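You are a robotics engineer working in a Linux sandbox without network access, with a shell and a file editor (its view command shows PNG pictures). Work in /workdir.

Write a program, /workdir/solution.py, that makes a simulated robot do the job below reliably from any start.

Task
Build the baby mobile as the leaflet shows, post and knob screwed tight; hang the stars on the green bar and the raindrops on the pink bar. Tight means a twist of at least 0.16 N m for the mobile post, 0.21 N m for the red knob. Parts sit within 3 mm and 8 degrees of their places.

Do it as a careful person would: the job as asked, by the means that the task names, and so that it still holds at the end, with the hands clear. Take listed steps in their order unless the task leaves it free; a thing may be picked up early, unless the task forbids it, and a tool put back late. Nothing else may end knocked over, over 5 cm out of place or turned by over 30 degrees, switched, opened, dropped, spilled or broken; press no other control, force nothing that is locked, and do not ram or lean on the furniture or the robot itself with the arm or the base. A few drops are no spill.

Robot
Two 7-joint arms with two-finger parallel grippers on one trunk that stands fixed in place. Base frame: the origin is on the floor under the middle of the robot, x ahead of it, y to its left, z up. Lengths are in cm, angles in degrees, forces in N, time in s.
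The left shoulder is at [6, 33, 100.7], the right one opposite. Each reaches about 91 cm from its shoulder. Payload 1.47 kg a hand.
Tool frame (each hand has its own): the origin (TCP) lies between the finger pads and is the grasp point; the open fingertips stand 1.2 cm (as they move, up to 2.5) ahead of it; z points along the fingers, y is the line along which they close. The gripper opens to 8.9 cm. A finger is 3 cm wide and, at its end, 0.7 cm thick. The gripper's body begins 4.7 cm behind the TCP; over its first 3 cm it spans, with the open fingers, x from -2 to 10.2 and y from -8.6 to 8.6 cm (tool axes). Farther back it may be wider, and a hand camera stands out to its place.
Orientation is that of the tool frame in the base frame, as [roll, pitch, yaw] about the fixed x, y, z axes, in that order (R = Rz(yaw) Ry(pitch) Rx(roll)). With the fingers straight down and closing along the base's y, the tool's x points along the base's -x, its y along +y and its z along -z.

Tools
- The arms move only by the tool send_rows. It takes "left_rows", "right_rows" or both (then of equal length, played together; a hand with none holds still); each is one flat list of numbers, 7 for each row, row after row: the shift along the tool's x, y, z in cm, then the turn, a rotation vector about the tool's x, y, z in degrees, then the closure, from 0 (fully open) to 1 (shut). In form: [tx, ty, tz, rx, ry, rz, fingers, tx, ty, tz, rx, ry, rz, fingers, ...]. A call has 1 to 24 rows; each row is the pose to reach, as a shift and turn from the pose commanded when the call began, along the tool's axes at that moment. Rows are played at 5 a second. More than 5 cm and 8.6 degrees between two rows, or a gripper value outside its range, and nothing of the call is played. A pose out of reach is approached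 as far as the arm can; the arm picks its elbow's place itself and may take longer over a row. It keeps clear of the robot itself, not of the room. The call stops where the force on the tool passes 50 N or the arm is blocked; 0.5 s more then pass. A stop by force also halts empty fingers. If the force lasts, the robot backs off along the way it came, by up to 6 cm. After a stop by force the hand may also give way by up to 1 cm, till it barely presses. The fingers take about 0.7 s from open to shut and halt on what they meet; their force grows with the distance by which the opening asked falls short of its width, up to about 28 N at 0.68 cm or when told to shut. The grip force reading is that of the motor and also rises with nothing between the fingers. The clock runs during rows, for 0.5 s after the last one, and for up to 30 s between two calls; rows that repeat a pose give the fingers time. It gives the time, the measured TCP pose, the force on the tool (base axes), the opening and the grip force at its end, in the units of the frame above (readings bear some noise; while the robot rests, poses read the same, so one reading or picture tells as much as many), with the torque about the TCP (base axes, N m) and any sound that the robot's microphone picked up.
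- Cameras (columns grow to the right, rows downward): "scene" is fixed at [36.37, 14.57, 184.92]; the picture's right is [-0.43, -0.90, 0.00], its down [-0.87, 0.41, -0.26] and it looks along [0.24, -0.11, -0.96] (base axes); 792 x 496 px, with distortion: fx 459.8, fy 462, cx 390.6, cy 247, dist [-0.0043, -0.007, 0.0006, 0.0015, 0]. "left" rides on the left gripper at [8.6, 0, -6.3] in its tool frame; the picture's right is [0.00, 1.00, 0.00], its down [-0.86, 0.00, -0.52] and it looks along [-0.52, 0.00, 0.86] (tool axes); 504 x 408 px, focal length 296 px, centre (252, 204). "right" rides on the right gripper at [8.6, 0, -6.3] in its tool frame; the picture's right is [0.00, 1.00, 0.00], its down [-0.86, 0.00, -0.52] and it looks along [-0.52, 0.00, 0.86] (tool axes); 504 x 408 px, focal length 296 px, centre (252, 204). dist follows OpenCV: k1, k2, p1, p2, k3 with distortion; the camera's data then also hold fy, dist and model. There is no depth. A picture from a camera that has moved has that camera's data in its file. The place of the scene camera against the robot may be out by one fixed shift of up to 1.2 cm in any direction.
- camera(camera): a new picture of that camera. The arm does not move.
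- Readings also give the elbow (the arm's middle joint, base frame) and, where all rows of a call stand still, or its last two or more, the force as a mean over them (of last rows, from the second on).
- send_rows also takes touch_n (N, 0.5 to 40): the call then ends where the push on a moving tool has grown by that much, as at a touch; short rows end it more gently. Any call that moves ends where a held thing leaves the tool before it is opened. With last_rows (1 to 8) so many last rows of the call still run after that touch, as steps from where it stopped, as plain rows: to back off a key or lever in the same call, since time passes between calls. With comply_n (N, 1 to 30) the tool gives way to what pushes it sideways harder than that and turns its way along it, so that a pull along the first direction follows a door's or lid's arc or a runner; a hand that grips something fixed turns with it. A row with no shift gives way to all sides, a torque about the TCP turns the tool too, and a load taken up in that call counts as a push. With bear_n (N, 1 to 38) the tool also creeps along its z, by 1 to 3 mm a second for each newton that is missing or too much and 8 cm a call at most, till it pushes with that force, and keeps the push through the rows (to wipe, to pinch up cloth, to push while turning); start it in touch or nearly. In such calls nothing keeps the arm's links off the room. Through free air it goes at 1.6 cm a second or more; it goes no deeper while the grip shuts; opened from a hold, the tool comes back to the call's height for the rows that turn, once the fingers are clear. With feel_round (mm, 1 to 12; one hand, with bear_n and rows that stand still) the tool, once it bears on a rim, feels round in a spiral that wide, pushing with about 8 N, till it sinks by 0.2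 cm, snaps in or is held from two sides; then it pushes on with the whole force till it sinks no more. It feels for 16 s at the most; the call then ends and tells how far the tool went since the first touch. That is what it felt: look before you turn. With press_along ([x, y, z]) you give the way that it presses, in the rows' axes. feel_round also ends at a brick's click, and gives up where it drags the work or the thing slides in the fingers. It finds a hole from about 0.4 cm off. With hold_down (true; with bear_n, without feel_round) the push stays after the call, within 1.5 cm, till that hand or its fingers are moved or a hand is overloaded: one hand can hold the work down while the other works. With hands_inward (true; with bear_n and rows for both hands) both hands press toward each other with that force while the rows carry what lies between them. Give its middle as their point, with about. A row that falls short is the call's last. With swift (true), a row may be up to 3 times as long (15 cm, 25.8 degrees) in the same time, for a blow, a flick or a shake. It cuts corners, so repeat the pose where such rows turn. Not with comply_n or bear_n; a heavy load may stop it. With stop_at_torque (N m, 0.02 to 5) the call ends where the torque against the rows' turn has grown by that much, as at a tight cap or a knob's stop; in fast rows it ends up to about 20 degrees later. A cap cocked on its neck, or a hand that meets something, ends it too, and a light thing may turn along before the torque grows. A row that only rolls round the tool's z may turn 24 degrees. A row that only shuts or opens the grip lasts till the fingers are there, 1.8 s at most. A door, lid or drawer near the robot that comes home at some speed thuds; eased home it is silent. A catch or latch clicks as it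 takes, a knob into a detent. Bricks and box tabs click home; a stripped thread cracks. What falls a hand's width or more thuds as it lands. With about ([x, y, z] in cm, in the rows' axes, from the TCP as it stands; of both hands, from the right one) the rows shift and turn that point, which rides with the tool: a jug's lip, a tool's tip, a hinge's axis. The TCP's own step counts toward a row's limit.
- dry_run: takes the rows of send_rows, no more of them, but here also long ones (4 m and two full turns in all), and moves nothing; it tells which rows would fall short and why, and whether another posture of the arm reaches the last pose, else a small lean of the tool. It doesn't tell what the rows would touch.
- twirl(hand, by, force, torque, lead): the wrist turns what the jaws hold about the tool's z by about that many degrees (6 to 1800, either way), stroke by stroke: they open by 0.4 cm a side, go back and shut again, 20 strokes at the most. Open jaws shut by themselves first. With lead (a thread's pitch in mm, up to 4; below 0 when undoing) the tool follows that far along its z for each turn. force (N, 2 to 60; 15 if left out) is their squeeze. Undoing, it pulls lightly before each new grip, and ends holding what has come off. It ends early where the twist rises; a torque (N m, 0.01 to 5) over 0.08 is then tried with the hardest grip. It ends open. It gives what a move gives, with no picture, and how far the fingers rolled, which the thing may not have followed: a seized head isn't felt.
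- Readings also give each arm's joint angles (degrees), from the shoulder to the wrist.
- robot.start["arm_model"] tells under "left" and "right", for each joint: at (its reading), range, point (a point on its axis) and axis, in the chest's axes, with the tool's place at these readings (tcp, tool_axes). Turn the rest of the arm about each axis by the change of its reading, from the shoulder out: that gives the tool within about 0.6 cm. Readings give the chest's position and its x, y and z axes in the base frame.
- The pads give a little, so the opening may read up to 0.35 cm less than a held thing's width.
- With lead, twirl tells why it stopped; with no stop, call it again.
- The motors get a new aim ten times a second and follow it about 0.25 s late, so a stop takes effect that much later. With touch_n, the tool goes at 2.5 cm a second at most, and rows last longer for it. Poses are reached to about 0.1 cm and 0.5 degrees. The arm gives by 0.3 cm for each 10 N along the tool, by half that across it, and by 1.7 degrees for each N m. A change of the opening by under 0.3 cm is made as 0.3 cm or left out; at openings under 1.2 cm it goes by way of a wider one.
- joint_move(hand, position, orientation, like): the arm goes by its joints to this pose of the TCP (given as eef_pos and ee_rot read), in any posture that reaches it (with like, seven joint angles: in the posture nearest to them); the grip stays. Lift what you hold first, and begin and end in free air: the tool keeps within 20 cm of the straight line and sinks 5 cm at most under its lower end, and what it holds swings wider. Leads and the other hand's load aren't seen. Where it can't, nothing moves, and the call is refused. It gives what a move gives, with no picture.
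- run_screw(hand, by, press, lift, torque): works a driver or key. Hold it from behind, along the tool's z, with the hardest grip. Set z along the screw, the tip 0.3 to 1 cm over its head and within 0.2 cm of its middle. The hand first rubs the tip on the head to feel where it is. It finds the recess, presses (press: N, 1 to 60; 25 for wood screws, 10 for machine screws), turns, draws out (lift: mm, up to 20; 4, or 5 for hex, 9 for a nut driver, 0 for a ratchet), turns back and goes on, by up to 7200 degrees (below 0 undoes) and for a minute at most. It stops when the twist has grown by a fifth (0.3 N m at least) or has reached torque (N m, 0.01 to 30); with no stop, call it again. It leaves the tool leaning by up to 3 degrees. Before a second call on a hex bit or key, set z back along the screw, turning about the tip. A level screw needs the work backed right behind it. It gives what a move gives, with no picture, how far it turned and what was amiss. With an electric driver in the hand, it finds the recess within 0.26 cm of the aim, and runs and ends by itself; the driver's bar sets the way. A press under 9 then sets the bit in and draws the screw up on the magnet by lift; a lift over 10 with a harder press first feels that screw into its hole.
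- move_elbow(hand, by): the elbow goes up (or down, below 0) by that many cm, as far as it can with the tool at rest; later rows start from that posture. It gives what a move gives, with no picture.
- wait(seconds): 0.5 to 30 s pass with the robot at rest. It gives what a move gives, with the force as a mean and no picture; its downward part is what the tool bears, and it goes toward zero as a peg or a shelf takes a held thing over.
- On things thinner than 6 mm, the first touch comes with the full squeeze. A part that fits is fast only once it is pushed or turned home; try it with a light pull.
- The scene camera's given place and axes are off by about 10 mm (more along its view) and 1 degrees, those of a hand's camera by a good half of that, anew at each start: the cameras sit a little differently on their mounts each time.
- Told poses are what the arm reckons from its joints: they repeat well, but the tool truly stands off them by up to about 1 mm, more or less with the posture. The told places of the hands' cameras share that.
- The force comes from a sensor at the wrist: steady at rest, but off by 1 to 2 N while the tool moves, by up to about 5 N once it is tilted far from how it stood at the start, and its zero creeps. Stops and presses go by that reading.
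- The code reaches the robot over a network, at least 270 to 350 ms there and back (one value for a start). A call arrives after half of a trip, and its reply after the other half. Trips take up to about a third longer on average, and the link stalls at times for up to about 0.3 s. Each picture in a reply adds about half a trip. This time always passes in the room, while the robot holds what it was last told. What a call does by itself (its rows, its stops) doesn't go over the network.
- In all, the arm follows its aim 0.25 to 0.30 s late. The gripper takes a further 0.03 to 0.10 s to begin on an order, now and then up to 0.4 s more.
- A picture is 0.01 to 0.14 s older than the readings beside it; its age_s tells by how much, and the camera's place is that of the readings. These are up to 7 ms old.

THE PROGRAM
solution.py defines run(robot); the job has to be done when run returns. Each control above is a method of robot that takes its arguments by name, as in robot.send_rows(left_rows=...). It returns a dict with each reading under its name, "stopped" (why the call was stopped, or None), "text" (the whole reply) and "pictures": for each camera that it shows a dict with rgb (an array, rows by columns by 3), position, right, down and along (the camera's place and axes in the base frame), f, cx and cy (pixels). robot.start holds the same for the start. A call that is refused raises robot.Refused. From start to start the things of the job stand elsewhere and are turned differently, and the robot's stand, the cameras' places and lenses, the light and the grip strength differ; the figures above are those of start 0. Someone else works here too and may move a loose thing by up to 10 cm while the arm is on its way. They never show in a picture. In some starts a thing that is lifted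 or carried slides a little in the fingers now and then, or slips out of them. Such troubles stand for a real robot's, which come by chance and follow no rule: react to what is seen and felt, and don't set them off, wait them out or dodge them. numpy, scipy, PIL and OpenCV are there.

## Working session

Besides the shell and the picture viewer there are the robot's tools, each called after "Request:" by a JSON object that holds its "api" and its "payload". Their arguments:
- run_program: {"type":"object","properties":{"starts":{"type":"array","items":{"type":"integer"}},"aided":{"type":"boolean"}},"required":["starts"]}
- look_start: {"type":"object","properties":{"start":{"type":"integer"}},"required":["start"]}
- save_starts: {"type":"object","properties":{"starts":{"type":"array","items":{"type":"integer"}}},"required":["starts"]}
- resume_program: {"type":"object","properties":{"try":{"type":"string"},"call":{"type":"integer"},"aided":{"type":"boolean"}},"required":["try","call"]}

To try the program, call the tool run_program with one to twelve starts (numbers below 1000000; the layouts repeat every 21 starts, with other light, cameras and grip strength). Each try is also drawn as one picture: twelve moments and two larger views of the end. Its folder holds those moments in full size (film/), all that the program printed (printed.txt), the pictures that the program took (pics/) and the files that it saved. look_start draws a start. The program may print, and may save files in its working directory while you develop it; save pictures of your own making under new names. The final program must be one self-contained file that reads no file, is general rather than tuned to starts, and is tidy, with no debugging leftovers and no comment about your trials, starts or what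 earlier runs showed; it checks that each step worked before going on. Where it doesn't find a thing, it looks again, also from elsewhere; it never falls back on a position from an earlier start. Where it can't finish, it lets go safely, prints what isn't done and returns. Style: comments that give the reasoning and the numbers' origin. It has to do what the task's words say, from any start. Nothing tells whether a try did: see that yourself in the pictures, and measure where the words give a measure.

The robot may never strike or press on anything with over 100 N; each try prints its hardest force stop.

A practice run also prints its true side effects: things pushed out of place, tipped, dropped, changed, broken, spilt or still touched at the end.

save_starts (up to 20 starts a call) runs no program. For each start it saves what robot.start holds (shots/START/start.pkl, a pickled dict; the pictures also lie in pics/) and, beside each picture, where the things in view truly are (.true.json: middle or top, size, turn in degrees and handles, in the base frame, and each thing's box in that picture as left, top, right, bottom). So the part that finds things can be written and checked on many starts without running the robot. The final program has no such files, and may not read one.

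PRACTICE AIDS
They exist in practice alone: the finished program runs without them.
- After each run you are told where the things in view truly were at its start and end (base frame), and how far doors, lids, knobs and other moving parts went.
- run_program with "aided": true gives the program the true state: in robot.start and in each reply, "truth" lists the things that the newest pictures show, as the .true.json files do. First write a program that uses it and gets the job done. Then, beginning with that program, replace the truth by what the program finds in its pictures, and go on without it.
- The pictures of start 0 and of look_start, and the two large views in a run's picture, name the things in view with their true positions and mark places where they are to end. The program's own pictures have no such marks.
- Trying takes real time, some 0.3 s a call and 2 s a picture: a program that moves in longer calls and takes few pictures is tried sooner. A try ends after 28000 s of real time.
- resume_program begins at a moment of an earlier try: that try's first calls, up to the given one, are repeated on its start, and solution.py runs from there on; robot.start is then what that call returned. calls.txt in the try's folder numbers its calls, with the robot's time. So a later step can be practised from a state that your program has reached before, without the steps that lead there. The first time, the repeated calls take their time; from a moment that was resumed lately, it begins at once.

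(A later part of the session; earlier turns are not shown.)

Request:
{"api": "run_program", "payload": {"starts": [249,250,251,252,253,254,255,256,257,258,259,260]}}

```text
start 249: the program ran to its end; ended at 2284 s after 1249 calls; force stops 0; side effects: none; picture: runs/060_start249/film.png
truly, at the start (base frame, cm): mobile foot middle [63.8, 2.1, 75.9], turned -5.0 degrees; mobile drum middle [68.1, 32.7, 75.5], turned 36.0 degrees; green cross bar middle [51.6, 25.4, 74.8], turned 90.0 degrees; pink cross bar middle [58.4, 31.3, 74.8], turned -99.0 degrees; wooden star middle [54.5, -14.0, 74.8], turned -80.0 degrees; wooden star middle [78.7, -23.3, 74.8], turned -127.0 degrees; wooden raindrop middle [58.6, -22.5, 74.8], turned -84.0 degrees; wooden raindrop middle [74.8, -10.8, 74.8], turned -86.0 degrees; mobile post middle [88.4, 8.8, 75.6], turned -64.0 degrees; red knob middle [76.5, 17.7, 75.4], turned 135.0 degrees
truly, at the end (base frame, cm): mobile foot middle [60.0, 1.6, 75.9], turned -158.0 degrees; mobile drum middle [59.9, 1.6, 94.9], turned -144.0 degrees; green cross bar middle [59.9, 1.5, 97.2], turned 22.0 degrees; pink cross bar middle [59.9, 1.5, 97.2], turned -68.0 degrees; wooden star middle [49.6, -2.7, 93.9], turned -68.0 degrees; wooden star middle [70.3, 5.7, 94.0], turned 112.0 degrees; wooden raindrop middle [55.8, 11.9, 93.4], turned -158.0 degrees; wooden raindrop middle [64.2, -8.9, 93.4], turned 22.0 degrees; mobile post middle [60.0, 1.6, 87.8], turned -27.0 degrees; red knob middle [60.0, 1.6, 99.4], turned 30.0 degrees
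Done: looking round.
Done: finding the parts.
Done: placing the foot.
Done: making room.
Trying again: the post slipped out of the fingers.
Trying again: the post slipped out of the fingers.
Done: screwing the post tight.
Done: stacking the drum.
Trying again: the green bar slipped out of the fingers.
Done: stacking the green bar.
Done: stacking the pink bar.
Done: screwing the knob tight.
Done: hanging the first star.
Done: hanging the second star.
Done: hanging the first raindrop.
Done: hanging the second raindrop.
Done: the last check.

start 250: the program ran to its end; ended at 1734 s after 984 calls; force stops 0; side effects: none; picture: runs/060_start250/film.png
truly, at the start (base frame, cm): mobile foot middle [69.0, 0.5, 75.9], turned 179.0 degrees; mobile drum middle [73.9, 31.2, 75.5], turned 25.0 degrees; green cross bar middle [54.0, 31.0, 74.8], turned -90.0 degrees; pink cross bar middle [59.8, 38.0, 74.8], turned 87.0 degrees; wooden star middle [58.1, -12.3, 74.8], turned -84.0 degrees; wooden star middle [71.6, -22.7, 74.8], turned -98.0 degrees; wooden raindrop middle [58.1, -22.7, 74.8], turned -95.0 degrees; wooden raindrop middle [70.6, -12.5, 74.8], turned -81.0 degrees; mobile post middle [53.2, 4.4, 75.6], turned -133.0 degrees; red knob middle [83.3, 10.8, 75.4], turned 24.0 degrees
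truly, at the end (base frame, cm): mobile foot middle [61.1, 3.3, 75.9], turned 54.0 degrees; mobile drum middle [61.1, 3.4, 94.9], turned -136.0 degrees; green cross bar middle [61.1, 3.4, 97.2], turned 19.0 degrees; pink cross bar middle [61.1, 3.4, 97.2], turned -71.0 degrees; wooden star middle [71.8, 7.1, 93.9], turned 109.0 degrees; wooden star middle [50.4, -0.3, 93.9], turned -71.0 degrees; wooden raindrop middle [57.5, 14.0, 93.4], turned -161.0 degrees; wooden raindrop middle [64.7, -7.3, 93.4], turned 18.0 degrees; mobile post middle [61.1, 3.3, 87.8], turned 39.0 degrees; red knob middle [61.1, 3.3, 99.4], turned -148.0 degrees
Done: looking round.
Done: finding the parts.
Done: placing the foot.
Done: making room.
Done: screwing the post tight.
Done: stacking the drum.
Done: stacking the green bar.
Done: stacking the pink bar.
Trying again: the knob cannot be taken as planned.
Done: screwing the knob tight.
Done: hanging the first star.
Done: hanging the second star.
Done: hanging the first raindrop.
Done: hanging the second raindrop.
Done: the last check.

start 251: the program ran to its end; ended at 1904 s after 1066 calls; force stops 0; side effects: none; picture: runs/060_start251/film.png
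truly, at the start (base frame, cm): mobile foot middle [67.3, -0.8, 75.9], turned -72.0 degrees; mobile drum middle [82.4, 13.1, 75.5], turned -160.0 degrees; green cross bar middle [54.0, 26.0, 74.8], turned -90.0 degrees; pink cross bar middle [61.8, 33.8, 74.8], turned 83.0 degrees; wooden star middle [58.1, -17.3, 74.8], turned -84.0 degrees; wooden star middle [71.6, -27.7, 74.8], turned -98.0 degrees; wooden raindrop middle [58.1, -27.7, 74.8], turned -95.0 degrees; wooden raindrop middle [70.6, -17.5, 74.8], turned -81.0 degrees; mobile post middle [51.2, 7.7, 75.6], turned 96.0 degrees; red knob middle [72.6, 24.2, 75.4], turned 80.0 degrees
truly, at the end (base frame, cm): mobile foot middle [62.6, 6.5, 75.9], turned 121.0 degrees; mobile drum middle [62.7, 6.5, 94.9], turned 89.0 degrees; green cross bar middle [62.7, 6.5, 97.2], turned -169.0 degrees; pink cross bar middle [62.7, 6.5, 97.2], turned 100.0 degrees; wooden star middle [51.6, 4.5, 93.9], turned -80.0 degrees; wooden star middle [73.8, 8.7, 93.9], turned 100.0 degrees; wooden raindrop middle [60.8, 17.6, 93.4], turned -170.0 degrees; wooden raindrop middle [64.7, -4.5, 93.4], turned 9.0 degrees; mobile post middle [62.6, 6.5, 87.8], turned 21.0 degrees; red knob middle [62.6, 6.5, 99.4], turned -39.0 degrees
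Done: looking round.
Done: finding the parts.
Done: placing the foot.
Done: making room.
Done: screwing the post tight.
Done: stacking the drum.
Done: stacking the green bar.
Done: stacking the pink bar.
Done: screwing the knob tight.
Done: hanging the first star.
Done: hanging the second star.
Done: hanging the first raindrop.
Done: hanging the second raindrop.
Done: the last check.

start 252: the program ran to its end; ended at 1995 s after 1076 calls; force stops 0; side effects: none; picture: runs/060_start252/film.png
truly, at the start (base frame, cm): mobile foot middle [58.6, 2.3, 75.9], turned 176.0 degrees; mobile drum middle [71.7, 17.8, 75.5], turned -98.0 degrees; green cross bar middle [54.0, 29.3, 74.8], turned -88.0 degrees; pink cross bar middle [60.5, 26.8, 74.8], turned 86.0 degrees; wooden star middle [58.9, -13.0, 74.8], turned -85.0 degrees; wooden star middle [76.2, -25.4, 74.8], turned -123.0 degrees; wooden raindrop middle [59.2, -24.9, 74.8], turned -118.0 degrees; wooden raindrop middle [79.2, -13.8, 74.8], turned -83.0 degrees; mobile post middle [69.1, 28.0, 76.1], turned 175.0 degrees; red knob middle [73.4, 2.8, 75.4], turned 120.0 degrees
truly, at the end (base frame, cm): mobile foot middle [59.8, 2.1, 75.9], turned 28.0 degrees; mobile drum middle [59.8, 2.1, 94.9], turned 87.0 degrees; green cross bar middle [59.8, 2.2, 97.2], turned -171.0 degrees; pink cross bar middle [59.8, 2.2, 97.2], turned 99.0 degrees; wooden star middle [71.0, 4.0, 93.9], turned 99.0 degrees; wooden star middle [48.9, 0.5, 93.9], turned -81.0 degrees; wooden raindrop middle [57.9, 13.3, 93.4], turned -171.0 degrees; wooden raindrop middle [61.6, -9.0, 93.4], turned 9.0 degrees; mobile post middle [59.8, 2.1, 87.8], turned 56.0 degrees; red knob middle [59.8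, 2.1, 99.4], turned 91.0 degrees
Done: looking round.
Done: finding the parts.
Done: placing the foot.
Done: making room.
Done: screwing the post tight.
Done: stacking the drum.
Done: stacking the green bar.
Done: stacking the pink bar.
Trying again: the knob slipped out of the fingers.
Done: screwing the knob tight.
Done: hanging the first star.
Done: hanging the second star.
Trying again: the raindrop slipped out of the fingers.
Trying again: the raindrop slipped out of the fingers.
Trying again: the right arm did not arrive: stopped in row 13 (right hand): the held thing left the tool; the commanded pose is now the measured one.
Done: hanging the first raindrop.
Done: hanging the second raindrop.
Done: the last check.

start 253: the program ran to its end; ended at 1518 s after 866 calls; force stops 0; side effects: none; picture: runs/060_start253/film.png
truly, at the start (base frame, cm): mobile foot middle [59.3, 4.0, 75.9], turned 12.0 degrees; mobile drum middle [71.2, 40.8, 75.5], turned -175.0 degrees; green cross bar middle [52.3, 29.5, 74.8], turned 79.0 degrees; pink cross bar middle [59.9, 33.7, 74.8], turned 90.0 degrees; wooden star middle [56.5, -15.1, 74.8], turned -95.0 degrees; wooden star middle [70.6, -22.1, 74.8], turned -86.0 degrees; wooden raindrop middle [59.2, -27.3, 74.8], turned -70.0 degrees; wooden raindrop middle [69.0, -12.5, 74.8], turned -91.0 degrees; mobile post middle [78.3, 28.0, 75.6], turned 163.0 degrees; red knob middle [72.2, 17.9, 75.4], turned -134.0 degrees
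truly, at the end (base frame, cm): mobile foot middle [59.0, 3.5, 75.9], turned -169.0 degrees; mobile drum middle [59.0, 3.5, 94.9], turned -22.0 degrees; green cross bar middle [59.0, 3.5, 97.2], turned 176.0 degrees; pink cross bar middle [59.0, 3.5, 97.2], turned 85.0 degrees; wooden star middle [47.7, 4.3, 93.9], turned -94.0 degrees; wooden star middle [70.2, 2.7, 93.9], turned 86.0 degrees; wooden raindrop middle [60.0, 14.7, 93.4], turned 175.0 degrees; wooden raindrop middle [58.1, -7.7, 93.4], turned -5.0 degrees; mobile post middle [59.0, 3.5, 87.8], turned -16.0 degrees; red knob middle [59.0, 3.5, 99.4], turned 120.0 degrees
Done: looking round.
Done: finding the parts.
Done: placing the foot.
Done: making room.
Done: screwing the post tight.
Done: stacking the drum.
Done: stacking the green bar.
Done: stacking the pink bar.
Done: screwing the knob tight.
Done: hanging the first star.
Done: hanging the second star.
Done: hanging the first raindrop.
Done: hanging the second raindrop.
Done: the last check.

start 254: the program ran to its end; ended at 5137 s after 2409 calls; force stops 0; side effects: none; picture: runs/060_start254/film.png
truly, at the start (base frame, cm): mobile foot middle [67.9, -6.7, 75.9], turned -178.0 degrees; mobile drum middle [85.4, 18.3, 75.5], turned -22.0 degrees; green cross bar middle [64.1, 29.7, 74.8], turned 94.0 degrees; pink cross bar middle [70.2, 21.0, 74.8], turned -90.0 degrees; wooden star middle [68.1, -22.3, 74.8], turned -84.0 degrees; wooden star middle [81.6, -32.7, 74.8], turned -98.0 degrees; wooden raindrop middle [68.1, -32.7, 74.8], turned -95.0 degrees; wooden raindrop middle [80.6, -22.5, 74.8], turned -81.0 degrees; mobile post middle [60.9, 7.8, 75.2], turned 138.0 degrees; red knob middle [74.9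, 31.2, 75.4], turned 174.0 degrees
truly, at the end (base frame, cm): mobile foot middle [66.7, 20.3, 75.9], turned -124.0 degrees; mobile drum middle [66.6, 20.3, 94.9], turned -24.0 degrees; green cross bar middle [66.7, 20.3, 97.2], turned -96.0 degrees; pink cross bar middle [66.6, 20.3, 97.2], turned -6.0 degrees; wooden star middle [67.8, 31.5, 93.9], turned 174.0 degrees; wooden star middle [95.5, -38.0, 76.4], turned 24.0 degrees; wooden raindrop middle [68.1, -32.7, 74.8], turned -95.0 degrees; wooden raindrop middle [80.6, -22.5, 74.8], turned -81.0 degrees; mobile post middle [66.7, 20.3, 87.8], turned -124.0 degrees; red knob middle [66.7, 20.3, 99.4], turned 64.0 degrees
Done: looking round.
Done: finding the parts.
Done: placing the foot.
Done: making room.
Done: screwing the post tight.
Done: stacking the drum.
Done: stacking the green bar.
Done: stacking the pink bar.
Trying again: the knob slipped out of the fingers.
Trying again: the knob slipped out of the fingers.
Trying again: the knob cannot be taken as planned.
Done: screwing the knob tight.
Done: hanging the first star.
Trying again: the star slipped out of the fingers.
Trying again: the star is nowhere to be seen.
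Trying again: the star is nowhere to be seen.
Trying again: the star is nowhere to be seen.
Trying again: the star is nowhere to be seen.
Trying again: the star is nowhere to be seen.
Trying again: the star is nowhere to be seen.
Trying again: the star is nowhere to be seen.
Trying again: the star is nowhere to be seen.
Trying again: the star is nowhere to be seen.
Trying again: the star is nowhere to be seen.
Trying again: the star is nowhere to be seen.
Trying again: the star is nowhere to be seen.
Trying again: the star is nowhere to be seen.
Trying again: the star is nowhere to be seen.
Not done: hanging the second star, hanging the first raindrop, hanging the second raindrop, the last check.

start 255: the program ran to its end; ended at 1844 s after 974 calls; force stops 0; side effects: none; picture: runs/060_start255/film.png
truly, at the start (base frame, cm): mobile foot middle [62.2, -7.1, 75.9], turned -156.0 degrees; mobile drum middle [85.5, 25.6, 75.5], turned 71.0 degrees; green cross bar middle [53.8, 23.6, 74.8], turned 78.0 degrees; pink cross bar middle [73.7, 33.9, 74.8], turned -95.0 degrees; wooden star middle [58.8, -22.9, 74.8], turned -70.0 degrees; wooden star middle [70.3, -30.0, 74.8], turned -90.0 degrees; wooden raindrop middle [70.7, -38.9, 74.8], turned -75.0 degrees; wooden raindrop middle [71.8, -21.7, 74.8], turned -87.0 degrees; mobile post middle [87.1, -0.1, 75.6], turned 26.0 degrees; red knob middle [69.4, 7.5, 75.4], turned 142.0 degrees
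truly, at the end (base frame, cm): mobile foot middle [56.9, -3.0, 75.9], turned 38.0 degrees; mobile drum middle [56.8, -2.9, 94.9], turned -60.0 degrees; green cross bar middle [56.9, -2.9, 97.2], turned -164.0 degrees; pink cross bar middle [56.9, -2.9, 97.2], turned -74.0 degrees; wooden star middle [46.0, -6.0, 93.9], turned -74.0 degrees; wooden star middle [67.7, 0.3, 93.9], turned 106.0 degrees; wooden raindrop middle [53.8, 7.9, 93.4], turned -164.0 degrees; wooden raindrop middle [59.9, -13.6, 93.4], turned 16.0 degrees; mobile post middle [56.9, -3.0, 87.8], turned -16.0 degrees; red knob middle [56.9, -3.0, 99.4], turned 87.0 degrees
Done: looking round.
Done: finding the parts.
Done: placing the foot.
Done: making room.
Done: screwing the post tight.
Done: stacking the drum.
Done: stacking the green bar.
Done: stacking the pink bar.
Done: screwing the knob tight.
Done: hanging the first star.
Done: hanging the second star.
Done: hanging the first raindrop.
Done: hanging the second raindrop.
Done: the last check.

start 256: the program ran to its end; ended at 1744 s after 973 calls; force stops 0; side effects: none; picture: runs/060_start256/film.png
truly, at the start (base frame, cm): mobile foot middle [63.3, -7.3, 75.9], turned 106.0 degrees; mobile drum middle [80.1, 20.3, 75.5], turned -78.0 degrees; green cross bar middle [59.3, 19.0, 74.8], turned -89.0 degrees; pink cross bar middle [65.2, 21.0, 74.8], turned -90.0 degrees; wooden star middle [62.3, -23.3, 74.8], turned -89.0 degrees; wooden star middle [80.3, -36.8, 74.8], turned -77.0 degrees; wooden raindrop middle [67.1, -34.6, 74.8], turned -115.0 degrees; wooden raindrop middle [75.9, -21.6, 74.8], turned -106.0 degrees; mobile post middle [71.7, 15.6, 75.6], turned -102.0 degrees; red knob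 middle [79.2, 0.3, 75.4], turned 50.0 degrees
truly, at the end (base frame, cm): mobile foot middle [61.4, 6.3, 75.9], turned 10.0 degrees; mobile drum middle [61.5, 6.3, 94.9], turned 159.0 degrees; green cross bar middle [61.5, 6.3, 97.2], turned -154.0 degrees; pink cross bar middle [61.5, 6.3, 97.2], turned -66.0 degrees; wooden star middle [51.3, 1.5, 93.9], turned -65.0 degrees; wooden star middle [71.4, 11.1, 93.9], turned 116.0 degrees; wooden raindrop middle [57.0, 16.5, 93.4], turned -156.0 degrees; wooden raindrop middle [66.1, -4.1, 93.4], turned 24.0 degrees; mobile post middle [61.4, 6.3, 87.8], turned 96.0 degrees; red knob middle [61.4, 6.3, 99.4], turned -115.0 degrees
Done: looking round.
Done: finding the parts.
Done: placing the foot.
Done: making room.
Done: screwing the post tight.
Done: stacking the drum.
Done: stacking the green bar.
Done: stacking the pink bar.
Done: screwing the knob tight.
Done: hanging the first star.
Done: hanging the second star.
Done: hanging the first raindrop.
Done: hanging the second raindrop.
Done: the last check.

start 257: the program ran to its end; ended at 1751 s after 970 calls; force stops 0; side effects: none; picture: runs/060_start257/film.png
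truly, at the start (base frame, cm): mobile foot middle [60.7, 3.0, 75.9], turned 74.0 degrees; mobile drum middle [71.7, 32.6, 75.5], turned 161.0 degrees; green cross bar middle [52.6, 33.3, 74.8], turned -97.0 degrees; pink cross bar middle [61.0, 34.5, 74.8], turned 92.0 degrees; wooden star middle [57.2, -13.1, 74.8], turned -53.0 degrees; wooden star middle [72.9, -24.7, 74.8], turned -109.0 degrees; wooden raindrop middle [58.8, -25.7, 74.8], turned -63.0 degrees; wooden raindrop middle [70.0, -12.2, 74.8], turned -97.0 degrees; mobile post middle [89.7, 19.5, 75.6], turned -74.0 degrees; red knob middle [74.4, 22.5, 75.4], turned -139.0 degrees
truly, at the end (base frame, cm): mobile foot middle [61.3, 2.4, 75.9], turned -82.0 degrees; mobile drum middle [61.3, 2.4, 94.9], turned -30.0 degrees; green cross bar middle [61.3, 2.4, 97.2], turned 23.0 degrees; pink cross bar middle [61.3, 2.4, 97.2], turned -68.0 degrees; wooden star middle [71.7, 6.7, 93.9], turned 113.0 degrees; wooden star middle [50.9, -2.0, 93.9], turned -67.0 degrees; wooden raindrop middle [57.1, 12.8, 93.4], turned -159.0 degrees; wooden raindrop middle [65.4, -8.0, 93.4], turned 22.0 degrees; mobile post middle [61.3, 2.4, 87.8], turned -5.0 degrees; red knob middle [61.3, 2.4, 99.4], turned 31.0 degrees
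Done: looking round.
Done: finding the parts.
Done: placing the foot.
Done: making room.
Done: screwing the post tight.
Done: stacking the drum.
Done: stacking the green bar.
Done: stacking the pink bar.
Done: screwing the knob tight.
Done: hanging the first star.
Done: hanging the second star.
Done: hanging the first raindrop.
Done: hanging the second raindrop.
Done: the last check.

start 258: the program ran to its end; ended at 1721 s after 947 calls; force stops 0; side effects: none; picture: runs/060_start258/film.png
truly, at the start (base frame, cm): mobile foot middle [69.2, -2.8, 75.9], turned -11.0 degrees; mobile drum middle [77.5, 31.0, 75.5], turned -174.0 degrees; green cross bar middle [57.5, 37.3, 74.8], turned 49.0 degrees; pink cross bar middle [87.5, 12.8, 74.8], turned -78.0 degrees; wooden star middle [56.7, -17.2, 74.8], turned -74.0 degrees; wooden star middle [76.2, -25.4, 74.8], turned -86.0 degrees; wooden raindrop middle [63.5, -34.1, 74.8], turned -87.0 degrees; wooden raindrop middle [73.5, -16.3, 74.8], turned -89.0 degrees; mobile post middle [67.8, 17.8, 75.6], turned 153.0 degrees; red knob middle [54.7, 0.1, 75.4], turned -149.0 degrees
truly, at the end (base frame, cm): mobile foot middle [62.6, 8.3, 75.9], turned -28.0 degrees; mobile drum middle [62.5, 8.3, 94.9], turned 150.0 degrees; green cross bar middle [62.5, 8.3, 97.2], turned -8.0 degrees; pink cross bar middle [62.5, 8.3, 97.2], turned -98.0 degrees; wooden star middle [51.4, 9.8, 93.9], turned -98.0 degrees; wooden star middle [73.7, 6.9, 93.9], turned 82.0 degrees; wooden raindrop middle [64.2, 19.3, 93.4], turned 172.0 degrees; wooden raindrop middle [61.0, -2.8, 93.4], turned -8.0 degrees; mobile post middle [62.6, 8.3, 87.8], turned 116.0 degrees; red knob middle [62.6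, 8.3, 99.4], turned 129.0 degrees
Done: looking round.
Done: finding the parts.
Done: placing the foot.
Done: making room.
Done: screwing the post tight.
Done: stacking the drum.
Done: stacking the green bar.
Done: stacking the pink bar.
Trying again: the left arm did not arrive: it fell short.
Done: screwing the knob tight.
Done: hanging the first star.
Done: hanging the second star.
Done: hanging the first raindrop.
Done: hanging the second raindrop.
Done: the last check.

start 259: the program ran to its end; ended at 4425 s after 2168 calls; force stops 0; side effects: mob star on the floor; picture: runs/060_start259/film.png
truly, at the start (base frame, cm): mobile foot middle [70.6, -4.0, 75.9], turned 3.0 degrees; mobile drum middle [75.5, 23.2, 75.5], turned 100.0 degrees; green cross bar middle [51.4, 25.6, 74.8], turned -86.0 degrees; pink cross bar middle [59.0, 33.6, 74.8], turned 101.0 degrees; wooden star middle [57.0, -23.5, 74.8], turned -117.0 degrees; wooden star middle [72.1, -30.8, 74.8], turned -84.0 degrees; wooden raindrop middle [54.9, -36.4, 74.8], turned -97.0 degrees; wooden raindrop middle [71.8, -19.9, 74.8], turned -88.0 degrees; mobile post middle [56.0, -1.0, 75.6], turned -69.0 degrees; red knob middle [68.1, 19.7, 75.4], turned -138.0 degrees
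truly, at the end (base frame, cm): mobile foot middle [63.4, 10.3, 75.9], turned 118.0 degrees; mobile drum middle [63.3, 10.4, 94.9], turned -112.0 degrees; green cross bar middle [63.4, 10.4, 97.2], turned 82.0 degrees; pink cross bar middle [63.4, 10.4, 97.2], turned -8.0 degrees; wooden star middle [64.9, 21.4, 93.9], turned 172.0 degrees; wooden star middle [38.1, -52.3, 0.8], turned 56.0 degrees; wooden raindrop middle [54.9, -36.4, 74.8], turned -97.0 degrees; wooden raindrop middle [71.8, -19.9, 74.8], turned -88.0 degrees; mobile post middle [63.4, 10.3, 87.8], turned 90.0 degrees; red knob middle [63.4, 10.3, 99.4], turned -30.0 degrees
Done: looking round.
Done: finding the parts.
Done: placing the foot.
Done: making room.
Done: screwing the post tight.
Done: stacking the drum.
Done: stacking the green bar.
Done: stacking the pink bar.
Trying again: the knob catches on the post.
Done: screwing the knob tight.
Done: hanging the first star.
Trying again: the star slipped out of the fingers.
Trying again: the star is nowhere to be seen.
Trying again: the star is nowhere to be seen.
Trying again: the star is nowhere to be seen.
Trying again: the star is nowhere to be seen.
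Trying again: the star is nowhere to be seen.
Trying again: the star is nowhere to be seen.
Trying again: the star is nowhere to be seen.
Trying again: the star is nowhere to be seen.
Trying again: the star is nowhere to be seen.
Trying again: the star is nowhere to be seen.
Trying again: the star is nowhere to be seen.
Trying again: the star is nowhere to be seen.
Trying again: the star is nowhere to be seen.
Trying again: the star is nowhere to be seen.
Not done: hanging the second star, hanging the first raindrop, hanging the second raindrop, the last check.

start 260: the program ran to its end; ended at 1860 s after 1007 calls; force stops 0; side effects: none; picture: runs/060_start260/film.png
truly, at the start (base frame, cm): mobile foot middle [60.7, -15.6, 75.9], turned -160.0 degrees; mobile drum middle [64.7, 1.3, 75.5], turned -19.0 degrees; green cross bar middle [54.2, 10.4, 74.8], turned -101.0 degrees; pink cross bar middle [79.9, 10.4, 74.8], turned 95.0 degrees; wooden star middle [57.6, -34.0, 74.8], turned -72.0 degrees; wooden star middle [74.8, -47.0, 74.8], turned -85.0 degrees; wooden raindrop middle [56.1, -43.6, 74.8], turned -76.0 degrees; wooden raindrop middle [78.5, -35.0, 74.8], turned -105.0 degrees; mobile post middle [87.4, -16.3, 75.6], turned -163.0 degrees; red knob middle [62.0, 9.7, 75.4], turned 134.0 degrees
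truly, at the end (base frame, cm): mobile foot middle [57.3, -1.6, 75.9], turned 46.0 degrees; mobile drum middle [57.4, -1.6, 94.9], turned -177.0 degrees; green cross bar middle [57.3, -1.6, 97.2], turned 25.0 degrees; pink cross bar middle [57.3, -1.6, 97.2], turned -66.0 degrees; wooden star middle [47.1, -6.3, 93.9], turned -65.0 degrees; wooden star middle [67.5, 3.2, 93.9], turned 115.0 degrees; wooden raindrop middle [52.8, 8.7, 93.4], turned -156.0 degrees; wooden raindrop middle [61.9, -11.8, 93.4], turned 25.0 degrees; mobile post middle [57.3, -1.6, 87.8], turned -169.0 degrees; red knob middle [57.3, -1.6, 99.4], turned -3.0 degrees
Done: looking round.
Done: finding the parts.
Trying again: the green bar is not where it was.
Done: placing the foot.
Done: making room.
Done: screwing the post tight.
Done: stacking the drum.
Done: stacking the green bar.
Done: stacking the pink bar.
Done: screwing the knob tight.
Done: hanging the first star.
Done: hanging the second star.
Done: hanging the first raindrop.
Done: hanging the second raindrop.
Done: the last check.
```

View /workdir/runs/060_start254/film.png

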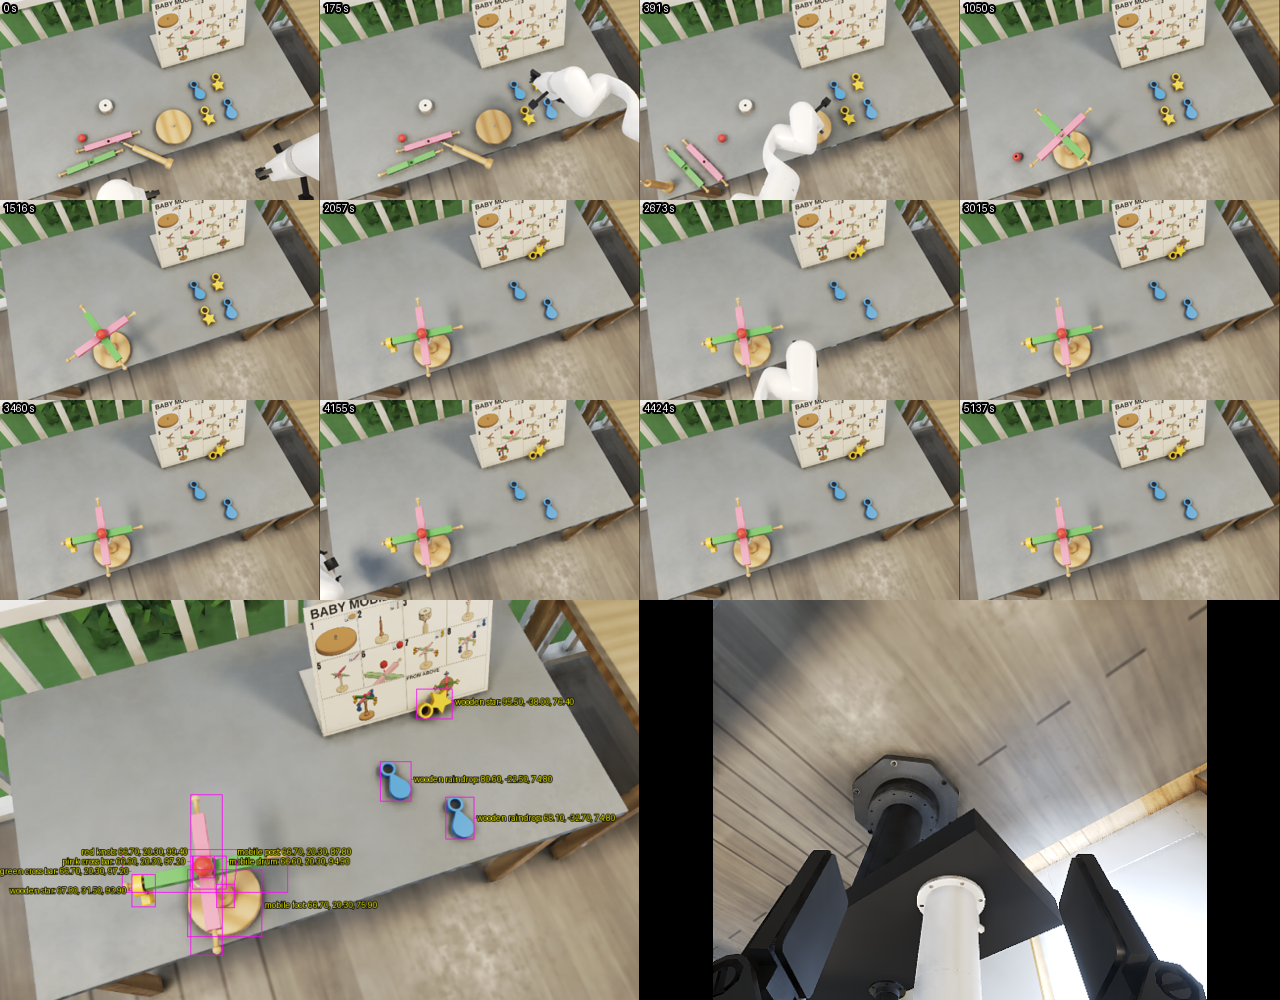

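View /workdir/runs/060_start259/film.png

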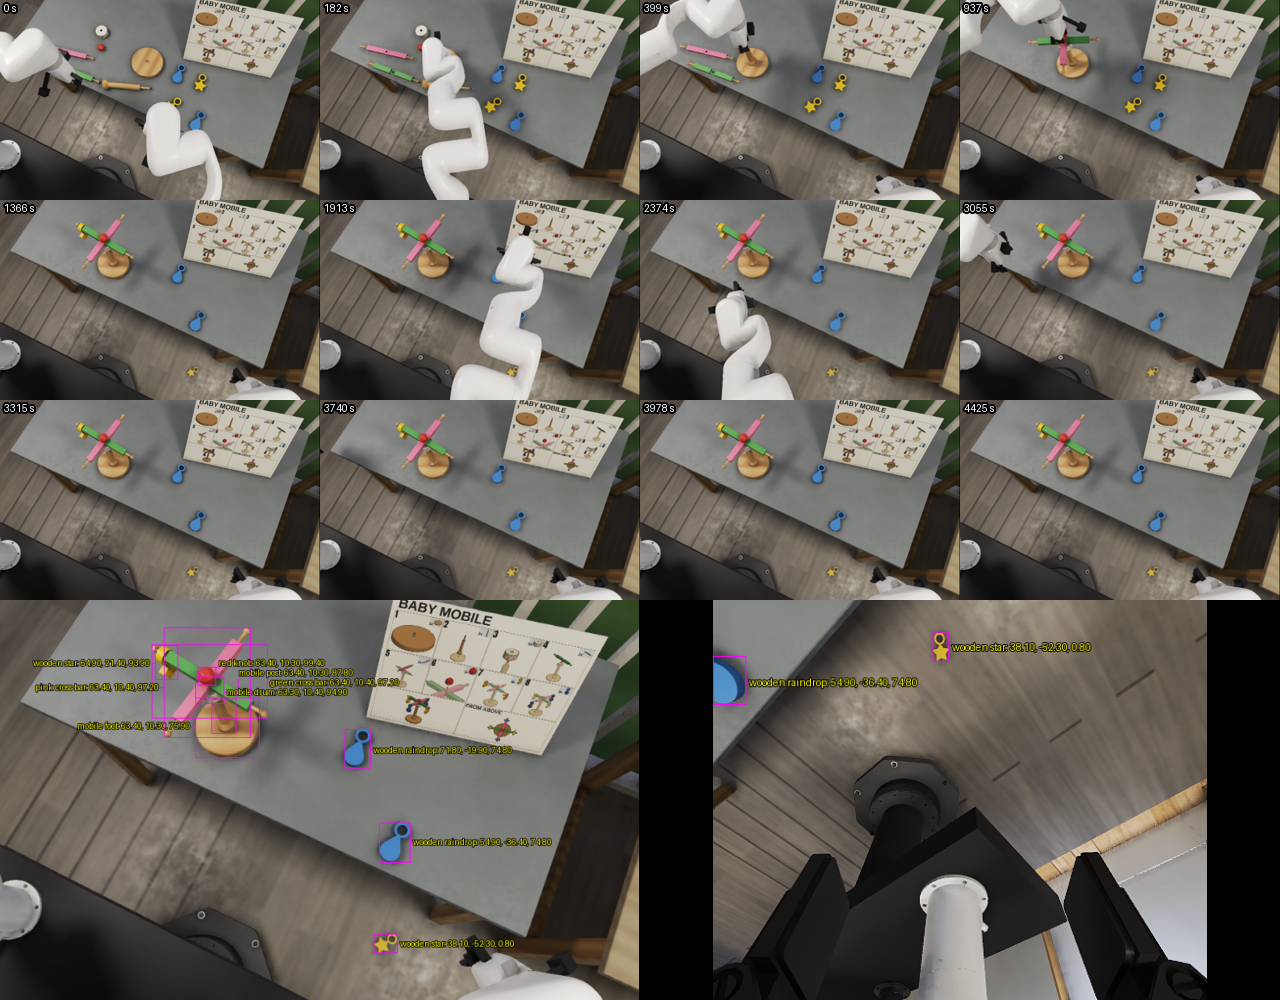

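```bash
cd /workdir; cp solution.py w/final_060.py; cat m/1_parts.py
```

```text
# ---------------------------------------------------------------- solid models

class Piece:
    """A convex solid of one colour, with sample points along its edges and on its faces."""

    def __init__(self, colour, corners):
        corners = np.asarray(corners, float)
        hull = ConvexHull(corners)
        self.colour, self.corners = colour, corners
        self.centre = corners.mean(0)
        self.radius = norm(corners - self.centre).max()
        self.planes = hull.equations[thin(hull.equations + 5e-5, 1e-4)]
        edges, skin = [], []
        for i, (triangle, neighbours) in enumerate(zip(hull.simplices, hull.neighbors)):
            for k, j in enumerate(neighbours):
                if i < j and hull.equations[i, :3] @ hull.equations[j, :3] < 0.99999:
                    a, b = corners[np.delete(triangle, k)]
                    count = int(norm(b - a) / 0.25) + 1
                    rest = np.r_[unit(b - a), self.centre, hull.equations[i], hull.equations[j]]
                    points = a + np.outer((np.arange(count) + 0.5) / count, b - a)
                    edges.append(np.c_[points, np.tile(rest, (count, 1))])
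            a, b, c = corners[triangle]
            u, v = np.meshgrid(*(np.linspace(0, 1, int(norm(side) / 0.5) + 2)
                                 for side in (b - a, c - a)))
            inside = u + v <= 1
            skin.append(a + np.outer(u[inside], b - a) + np.outer(v[inside], c - a))
        self.edges = np.vstack(edges)  # point, direction, piece's centre, the two faces' planes
        self.skin = np.vstack(skin)


def box(colour, xs, ys, zs):
    return Piece(colour, list(itertools.product(xs, ys, zs)))


def lathe(colour, profile, axis=Z, sides=24):
    """A round piece from (radius, position along the axis) pairs."""
    spokes = carry(turns(axis, np.arange(sides) * 360 / sides), Y[None])[:, 0]
    return Piece(colour, np.vstack([r * spokes + h * axis for r, h in profile]))


def hole(radius, height):
    """The mouth of a hole, drawn as a thin disc on its face."""
    return lathe('hole', [(radius, height - 0.01), (radius, height + 0.01)])


# A place to grip: the pads close along the axis, and the fingertips reach past the point by an
# overlap between least and most. The planner prefers grips of low cost.
Grip = namedtuple('Grip', 'point axis width least most cost')
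SAME, SPINS = np.eye(4)[None], turns(Z, range(0, 360, 15))


class Shape:
    """A kind of part.

    rests: turns that lay it on a stable side, those that suit the job better first.
    twins: turns that leave it as it was.
    """

    def __init__(self, colour, pieces, rests=SAME, twins=SAME, grips=()):
        self.colour, self.pieces, self.twins, self.grips = colour, pieces, twins, grips
        self.corners = np.vstack([p.corners for p in pieces])
        self.centre = (self.corners.min(0) + self.corners.max(0)) / 2
        self.radius = norm(self.corners - self.centre).max()
        self.edges = np.vstack([p.edges for p in pieces])
        self.edge_colours = np.concatenate([[p.colour] * len(p.edges) for p in pieces])
        skin = np.vstack([p.skin for p in pieces])
        self.skin = skin[thin(skin, 0.5)]
        rests = np.array(rests) @ shift(-self.centre)
        self.rests = shift(np.outer(-carry(rests, self.corners)[..., 2].min(1), Z)) @ rests

    def distance(self, points):
        """How far the points are outside it: exact off its faces, a little short off its edges."""
        return np.min([(points @ p.planes[:, :3].T + p.planes[:, 3]).max(-1) for p in self.pieces], 0)

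    def plus(self, other, pose, colour=None):
        """This shape with another one added to it."""
        added = [Piece(colour or p.colour, carry(pose, p.corners)) for p in other.pieces]
        return Shape(self.colour, self.pieces + added)

    def rolled(self, pose):
        """The pose, and those that look the same but have another side up, about 30 degrees apart."""
        poses = pose @ self.twins
        return poses[thin(poses[:, 2, :3] + 0.25, 0.5)]

    def rest_of(self, pose):
        """The number of the rest that is nearest to this pose."""
        ups = (pose @ self.twins)[:, 2, :3]
        return int((ups @ self.rests[:, 2, :3].T).max(0).argmax())


def cross_bar(colour, notch):
    """A bar along x; its half-depth notch is on top (notch = 1) or underneath (-1)."""
    def block(xs, zs):  # with its long edges rounded
        return Piece(colour, [*itertools.product(xs, (-1.2, 1.2), np.multiply(zs, 0.88)),
                              *itertools.product(xs, (-1.12, 1.12), zs)])

    pieces = [block((-1.225, 1.225), (0, -0.8 * notch)), hole(0.55, 0), hole(0.55, -0.8 * notch)]
    bead = [(0.43, 12.53), (0.7, 12.88), (0.71, 13.36), (0.3, 13.8)]
    for end in (-1, 1):
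        pieces += [block((1.225 * end, 10 * end), (-0.8, 0.8)), lathe('wood', bead, X * end, 12),
                   lathe('wood', [(0.43, 10), (0.43, 12.6)], X * end, 12)]
    # 3.4 cm off the middle the fingers clear the other bar and leave the hole in view.
    grips = [Grip(X * x, axis, width, -0.1, 0.9, x / 3 - 1) for x in (3.4, 5.8, 8.3)
             for axis, width in ((Y, 2.4), (Z, 1.6))]
    return Shape(colour, pieces, turns(X, (0, 90, 180)), turns(Z, (0, 180)), grips)


RING = 3.6  # the outer width of an ornament's ring


def ornament(colour, polygons, middle, edge_rests, body_grips=()):
    """An ornament cut from 1.6 cm board: its ring round the z axis, its body toward -x."""
    ring = [[r * toward(b) for r in (1.15, RING / 2) for b in (a, a + 15)] for a in range(0, 360, 15)]
    pieces = [Piece(colour, [corner + z * Z for corner in polygon for z in (-0.8, 0.8)])
              for polygon in ring + polygons]
    rests = [np.eye(4)] + [frame(-toward(a), Z).T for a in edge_rests]
    grips = [Grip(0 * X, toward(90 + a), RING, -0.1, 0.9, abs(a) / 40) for a in range(-45, 46, 15)]
    grips += [Grip(middle, Z, 1.6, 0, 1.2, 1), *body_grips]
    return Shape(colour, pieces, rests, turns(X, (0, 180)), grips)


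def star():
    middle = -4.17 * X
    arm = ((0, 0), (1.6, -36), (2.78, -3.5), (2.78, 3.5), (1.6, 36))
    arms = [[middle + r * toward(a + b) for r, b in arm] for a in range(0, 360, 72)]
    # Its points are farther apart than a pad is wide, so the body's edge gives no firm grip.
    return ornament('yellow', arms, middle, (180, 108))


def raindrop():
    middle = -5.45 * X
    outline = [middle + 2.3 * toward(a) for a in range(60, 301, 10)]
    outline += [-1.65 * X + y * Y for y in (-0.5, 0.5)]
    grips = [Grip(middle, toward(90 + a), 4.6, -0.1, 0.9, 0.8) for a in (-15, 0, 15)]
    return ornament('blue', [outline], middle, (82,), grips)


# Outer sizes are those of the parts; the inner ones were measured in close pictures of them.
FOOT = Shape('wood', [lathe('wood', [(7.5, 0), (7.52, 2.0), (7.2, 2.4)], sides=64),
                      lathe('steel', [(0.4, 2.4), (0.4, 3.7)], sides=12)],
             twins=SPINS, grips=[Grip(3.2 * Z, Y, 0.8, -0.25, 0.55, 0)])
# Lying, the post rests on its base and the end of its shaft. From above, the fingers only reach
# the shaft's last centimetre before the stud meets the palm.
POST = Shape('wood', [lathe('wood', [(2.2, 0), (2.2, 1.7), (1.25, 3.0)], sides=32),
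                      lathe('wood', [(1.25, 3.0), (1.25, 17.0)]),
                      lathe('wood', [(0.5, 17.0), (0.5, 21.5)], sides=16),
                      lathe('steel', [(0.37, 21.5), (0.37, 22.8)], sides=12)],
             turns(Y, (0, 93.5)), SPINS,
             [Grip(Z * h, Y, 2.5, 0.35, 1.2, abs(h - 9) / 8) for h in (4.6, 7, 9.5, 12, 14.5)]
             + [Grip(Z * 16.45, Y, 2.5, 0.5, 0.55, 1.5), Grip(Z, Y, 4.4, 0.2, 1.2, 2)])
DRUM = Shape('white', [lathe('shade', [(2.8, -1.45), (2.8, 1.45)], sides=40),
                       *(lathe('white', [(2.8, z), (2.8, 0.98 * z)], sides=40) for z in (-1.5, 1.5)),
                       hole(0.55, 1.5), hole(0.55, -1.5)],
             turns(Y, (0, 90)), np.vstack([SPINS, turn(180 * Y) @ SPINS]),
             [Grip(0 * Z, Y, 5.6, -0.3, 0.9, 0)])
# The knob also lies still on either of its two bevels, and can be gripped across them.
KNOB = Shape('red', [lathe('red', [(1.06, -1.4), (1.6, -0.82), (1.6, 0.68), (0.89, 1.4)])],
             turns(Y, (0, 90, 180, 47, 134)), SPINS,
             [Grip(0 * Z, Y, 3.2, 0, 0.6, 0), Grip(0 * Z, Z, 2.8, 0.4, 1.0, 1),
              Grip(0 * Z, unit(Y + Z), 3.35, 0.5, 0.7, 4)])
GREEN, PINK, STAR, RAINDROP = cross_bar('green', 1), cross_bar('pink', -1), star(), raindrop()
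# The leaflet is a 42 cm sheet that leans back over its base; its lower edge is the x axis.
LEAN = np.tan(np.radians(30))
LEAFLET = Shape('paper', [Piece('paper', [(x, y + (z - 0.3) * LEAN, z) for x in (-21, 21)
                                          for y in (0, 0.1) for z in (0.3, 26.5)]),
                          box('mask', (-21, 21), (0.8, 19.3), (0, 0.1))])

# Where each part belongs in the foot's frame, from stacking their heights. The leaflet shows each
# ring midway between the bar's end and the bead; its middle hangs 0.72 cm under the peg's axis.
PLAY = 0.72
HUNG = turns(Z, (0, 180, 90, 270)) @ frame(X, Z, (11.26, 0, 23.2 - PLAY))
PLACES = {POST: [shift(2.4 * Z)], DRUM: [shift(20.9 * Z)], GREEN: [shift(23.2 * Z)],
          PINK: [shift(23.2 * Z) @ turn(90 * Z)], KNOB: [shift(25.4 * Z)],
          STAR: HUNG[:2], RAINDROP: HUNG[2:]}
# The room that the mobile takes up, whichever way its bars point.
ENVELOPE = Shape('mask', [lathe('mask', [(radius, low), (radius, high)])
                          for radius, low, high in ((7.5, 0, 2.4), (2.2, 0, 26.8), (13.8, 22.4, 24))])


class Body:
    """A thing and where it is: in the base frame or, while it is held, in its tool's frame."""

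    def __init__(self, name, shape, pose=None, holder=None):
        self.name, self.shape, self.pose, self.holder = name, shape, pose, holder
        self.sure = False  # whether a hand's camera has seen it there

    def at(self, pose):
        return Body(self.name, self.shape, pose, self.holder)

    def seen_from(self, view):
        """Its pose in the base frame at the time of that picture."""
        return view.tool @ self.pose if self.holder else self.pose

    @property
    def middle(self):
        return carry(self.pose, self.shape.centre[None])[0]

    @property
    def height(self):
        """Of its lowest point over the table."""
        return carry(self.pose, self.shape.corners)[:, 2].min() - TABLE

    def laid_flat(self):
        """As it would lie on the table, on the stable side that is nearest to its pose."""
        ups = (self.shape.rests[:, None] @ self.shape.twins)[..., 2, :3].reshape(-1, 3) @ self.pose[:3, :3].T
        up = ups[ups[:, 2].argmax()]
        level = self.at(swing(self.pose, self.middle, unit(np.cross(up, Z)) * angle_between(up, Z)))
        return self.at(shift(-level.height * Z) @ level.pose)


# ---------------------------------------------------------------- the hand's own shape

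OPEN = 8.88  # widest opening
PAD = 1.5    # half a finger's width


def fingertip(gap):
    """How far the fingertips stand ahead of the TCP: the linkage draws them back as it opens."""
    return np.interp(gap, (0, 1.3, 2.7, 4.5, 6.2, OPEN), (2.44, 2.51, 2.53, 2.39, 2.1, 1.26))


# Each finger as its camera sees it, from the pad's face and the tip; fitted to many pictures.
# Pieces of the colour 'mask' only hide things.
FINGERS = [Shape('black', [box('black', (-1.61, 1.61), (side * 0.055, side * 0.67), (-3.0, -0.44)),
                           box('black', (-1.39, 1.39), (side * -0.025, side * 0.055), (-5.5, -0.35)),
                           box('mask', (-1.3, 1.75), (side * 0.055, side * 1.0), (-6.5, -2.3)),
                           box('mask', (-1.0, 2.0), (side * 0.3, side * 4.5), (-8.0, -4.0))])
           for side in (-1, 1)]


def hand_balls(gap):
    """Balls (x, y, z, radius) in the tool frame that fill the hand at this opening."""
    tip, balls = fingertip(gap), []
    knuckle = np.array([np.interp(gap, (1.8, OPEN), ends) for ends in ((4.6, 7.2), (-4.7, -6.8))])
    for side in (-1, 1):
        balls += [(x, side * (gap / 2 + y), tip, 0) for x in (-PAD, PAD) for y in (0, 0.7)]
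        for xs, depths, r in (((-1.15, 0, 1.15), (0.35, 1.0), 0.35),
                              ((-0.85, 0.85), (1.7, 2.7, 3.7), 0.65)):
            balls += [(x, side * (gap / 2 + r), tip - d, r) for x in xs for d in depths]
        for y, z in np.linspace((gap / 2 + 1.6, tip - 5), knuckle, 3):
            balls.append((0, side * y, z, 1.5))
        balls += [(0, side * 2.8, -7.3, 2.6), (0, side * 1.6, -11.5, 3.8)]
    balls += [(0, 0, -7.3, 2.6), (-4.3, 0, -10.2, 2.5), (9.2, 0, -8.3, 2.1), (6.3, 0, -10.2, 1.5)]
    return np.array(balls + [(0, 0, z, 4.2) for z in (-16, -20, -24)])


class Holds(namedtuple('Holds', 'poses widths prices')):
    """Ways to hold a part: the tool's poses in the part's frame, and the widths between the pads."""

    def where(self, choice):
        return Holds(*(field[choice] for field in self))

    def dearer(self, extra):
        """With these prices added: the cheapest first, and those of infinite price left out."""
        prices = self.prices + extra
        order = np.argsort(prices)[:np.isfinite(prices).sum()]
        return Holds(self.poses, self.widths, prices).where(order)

    @property
    def count(self):
        return len(self.prices)


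@functools.cache
def holds_of(shape):
    """Each grip from every side, at several depths, in the pads' middle or toward their edges."""
    around = (turns(Y, range(0, 360, 15))[:, None] @ turns(Z, (0, 180))).reshape(-1, 4, 4)
    found = []
    for grip in shape.grips:
        facing = X if grip.axis @ Z else Z
        base = frame(facing, np.cross(grip.axis, facing), grip.point)
        balls = hand_balls(grip.width + 0.6)
        for overlap in np.arange(grip.most, grip.least - 0.01, -0.2):
            for aside in (0, -0.8, 0.8):
                poses = base @ around @ shift((aside, 0, overlap - fingertip(grip.width)))
                poses = poses[(shape.distance(carry(poses, balls[:, :3])) - balls[:, 3]).min(1) > 0.19]
                # A part's origin is its hole, which the camera should see.
                hidden = ramp(-place(inverse(poses))[:, 0], 1, 3)
                prices = grip.cost + 2 * (grip.most - overlap) + 0.8 * abs(aside) + hidden
                found += [(twin @ poses, np.full(len(poses), grip.width), prices) for twin in shape.twins]
    holds = Holds(*map(np.concatenate, zip(*found)))
    return holds.where(thin(holds.poses.reshape(-1, 16) + 0.0123, 0.05))
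```

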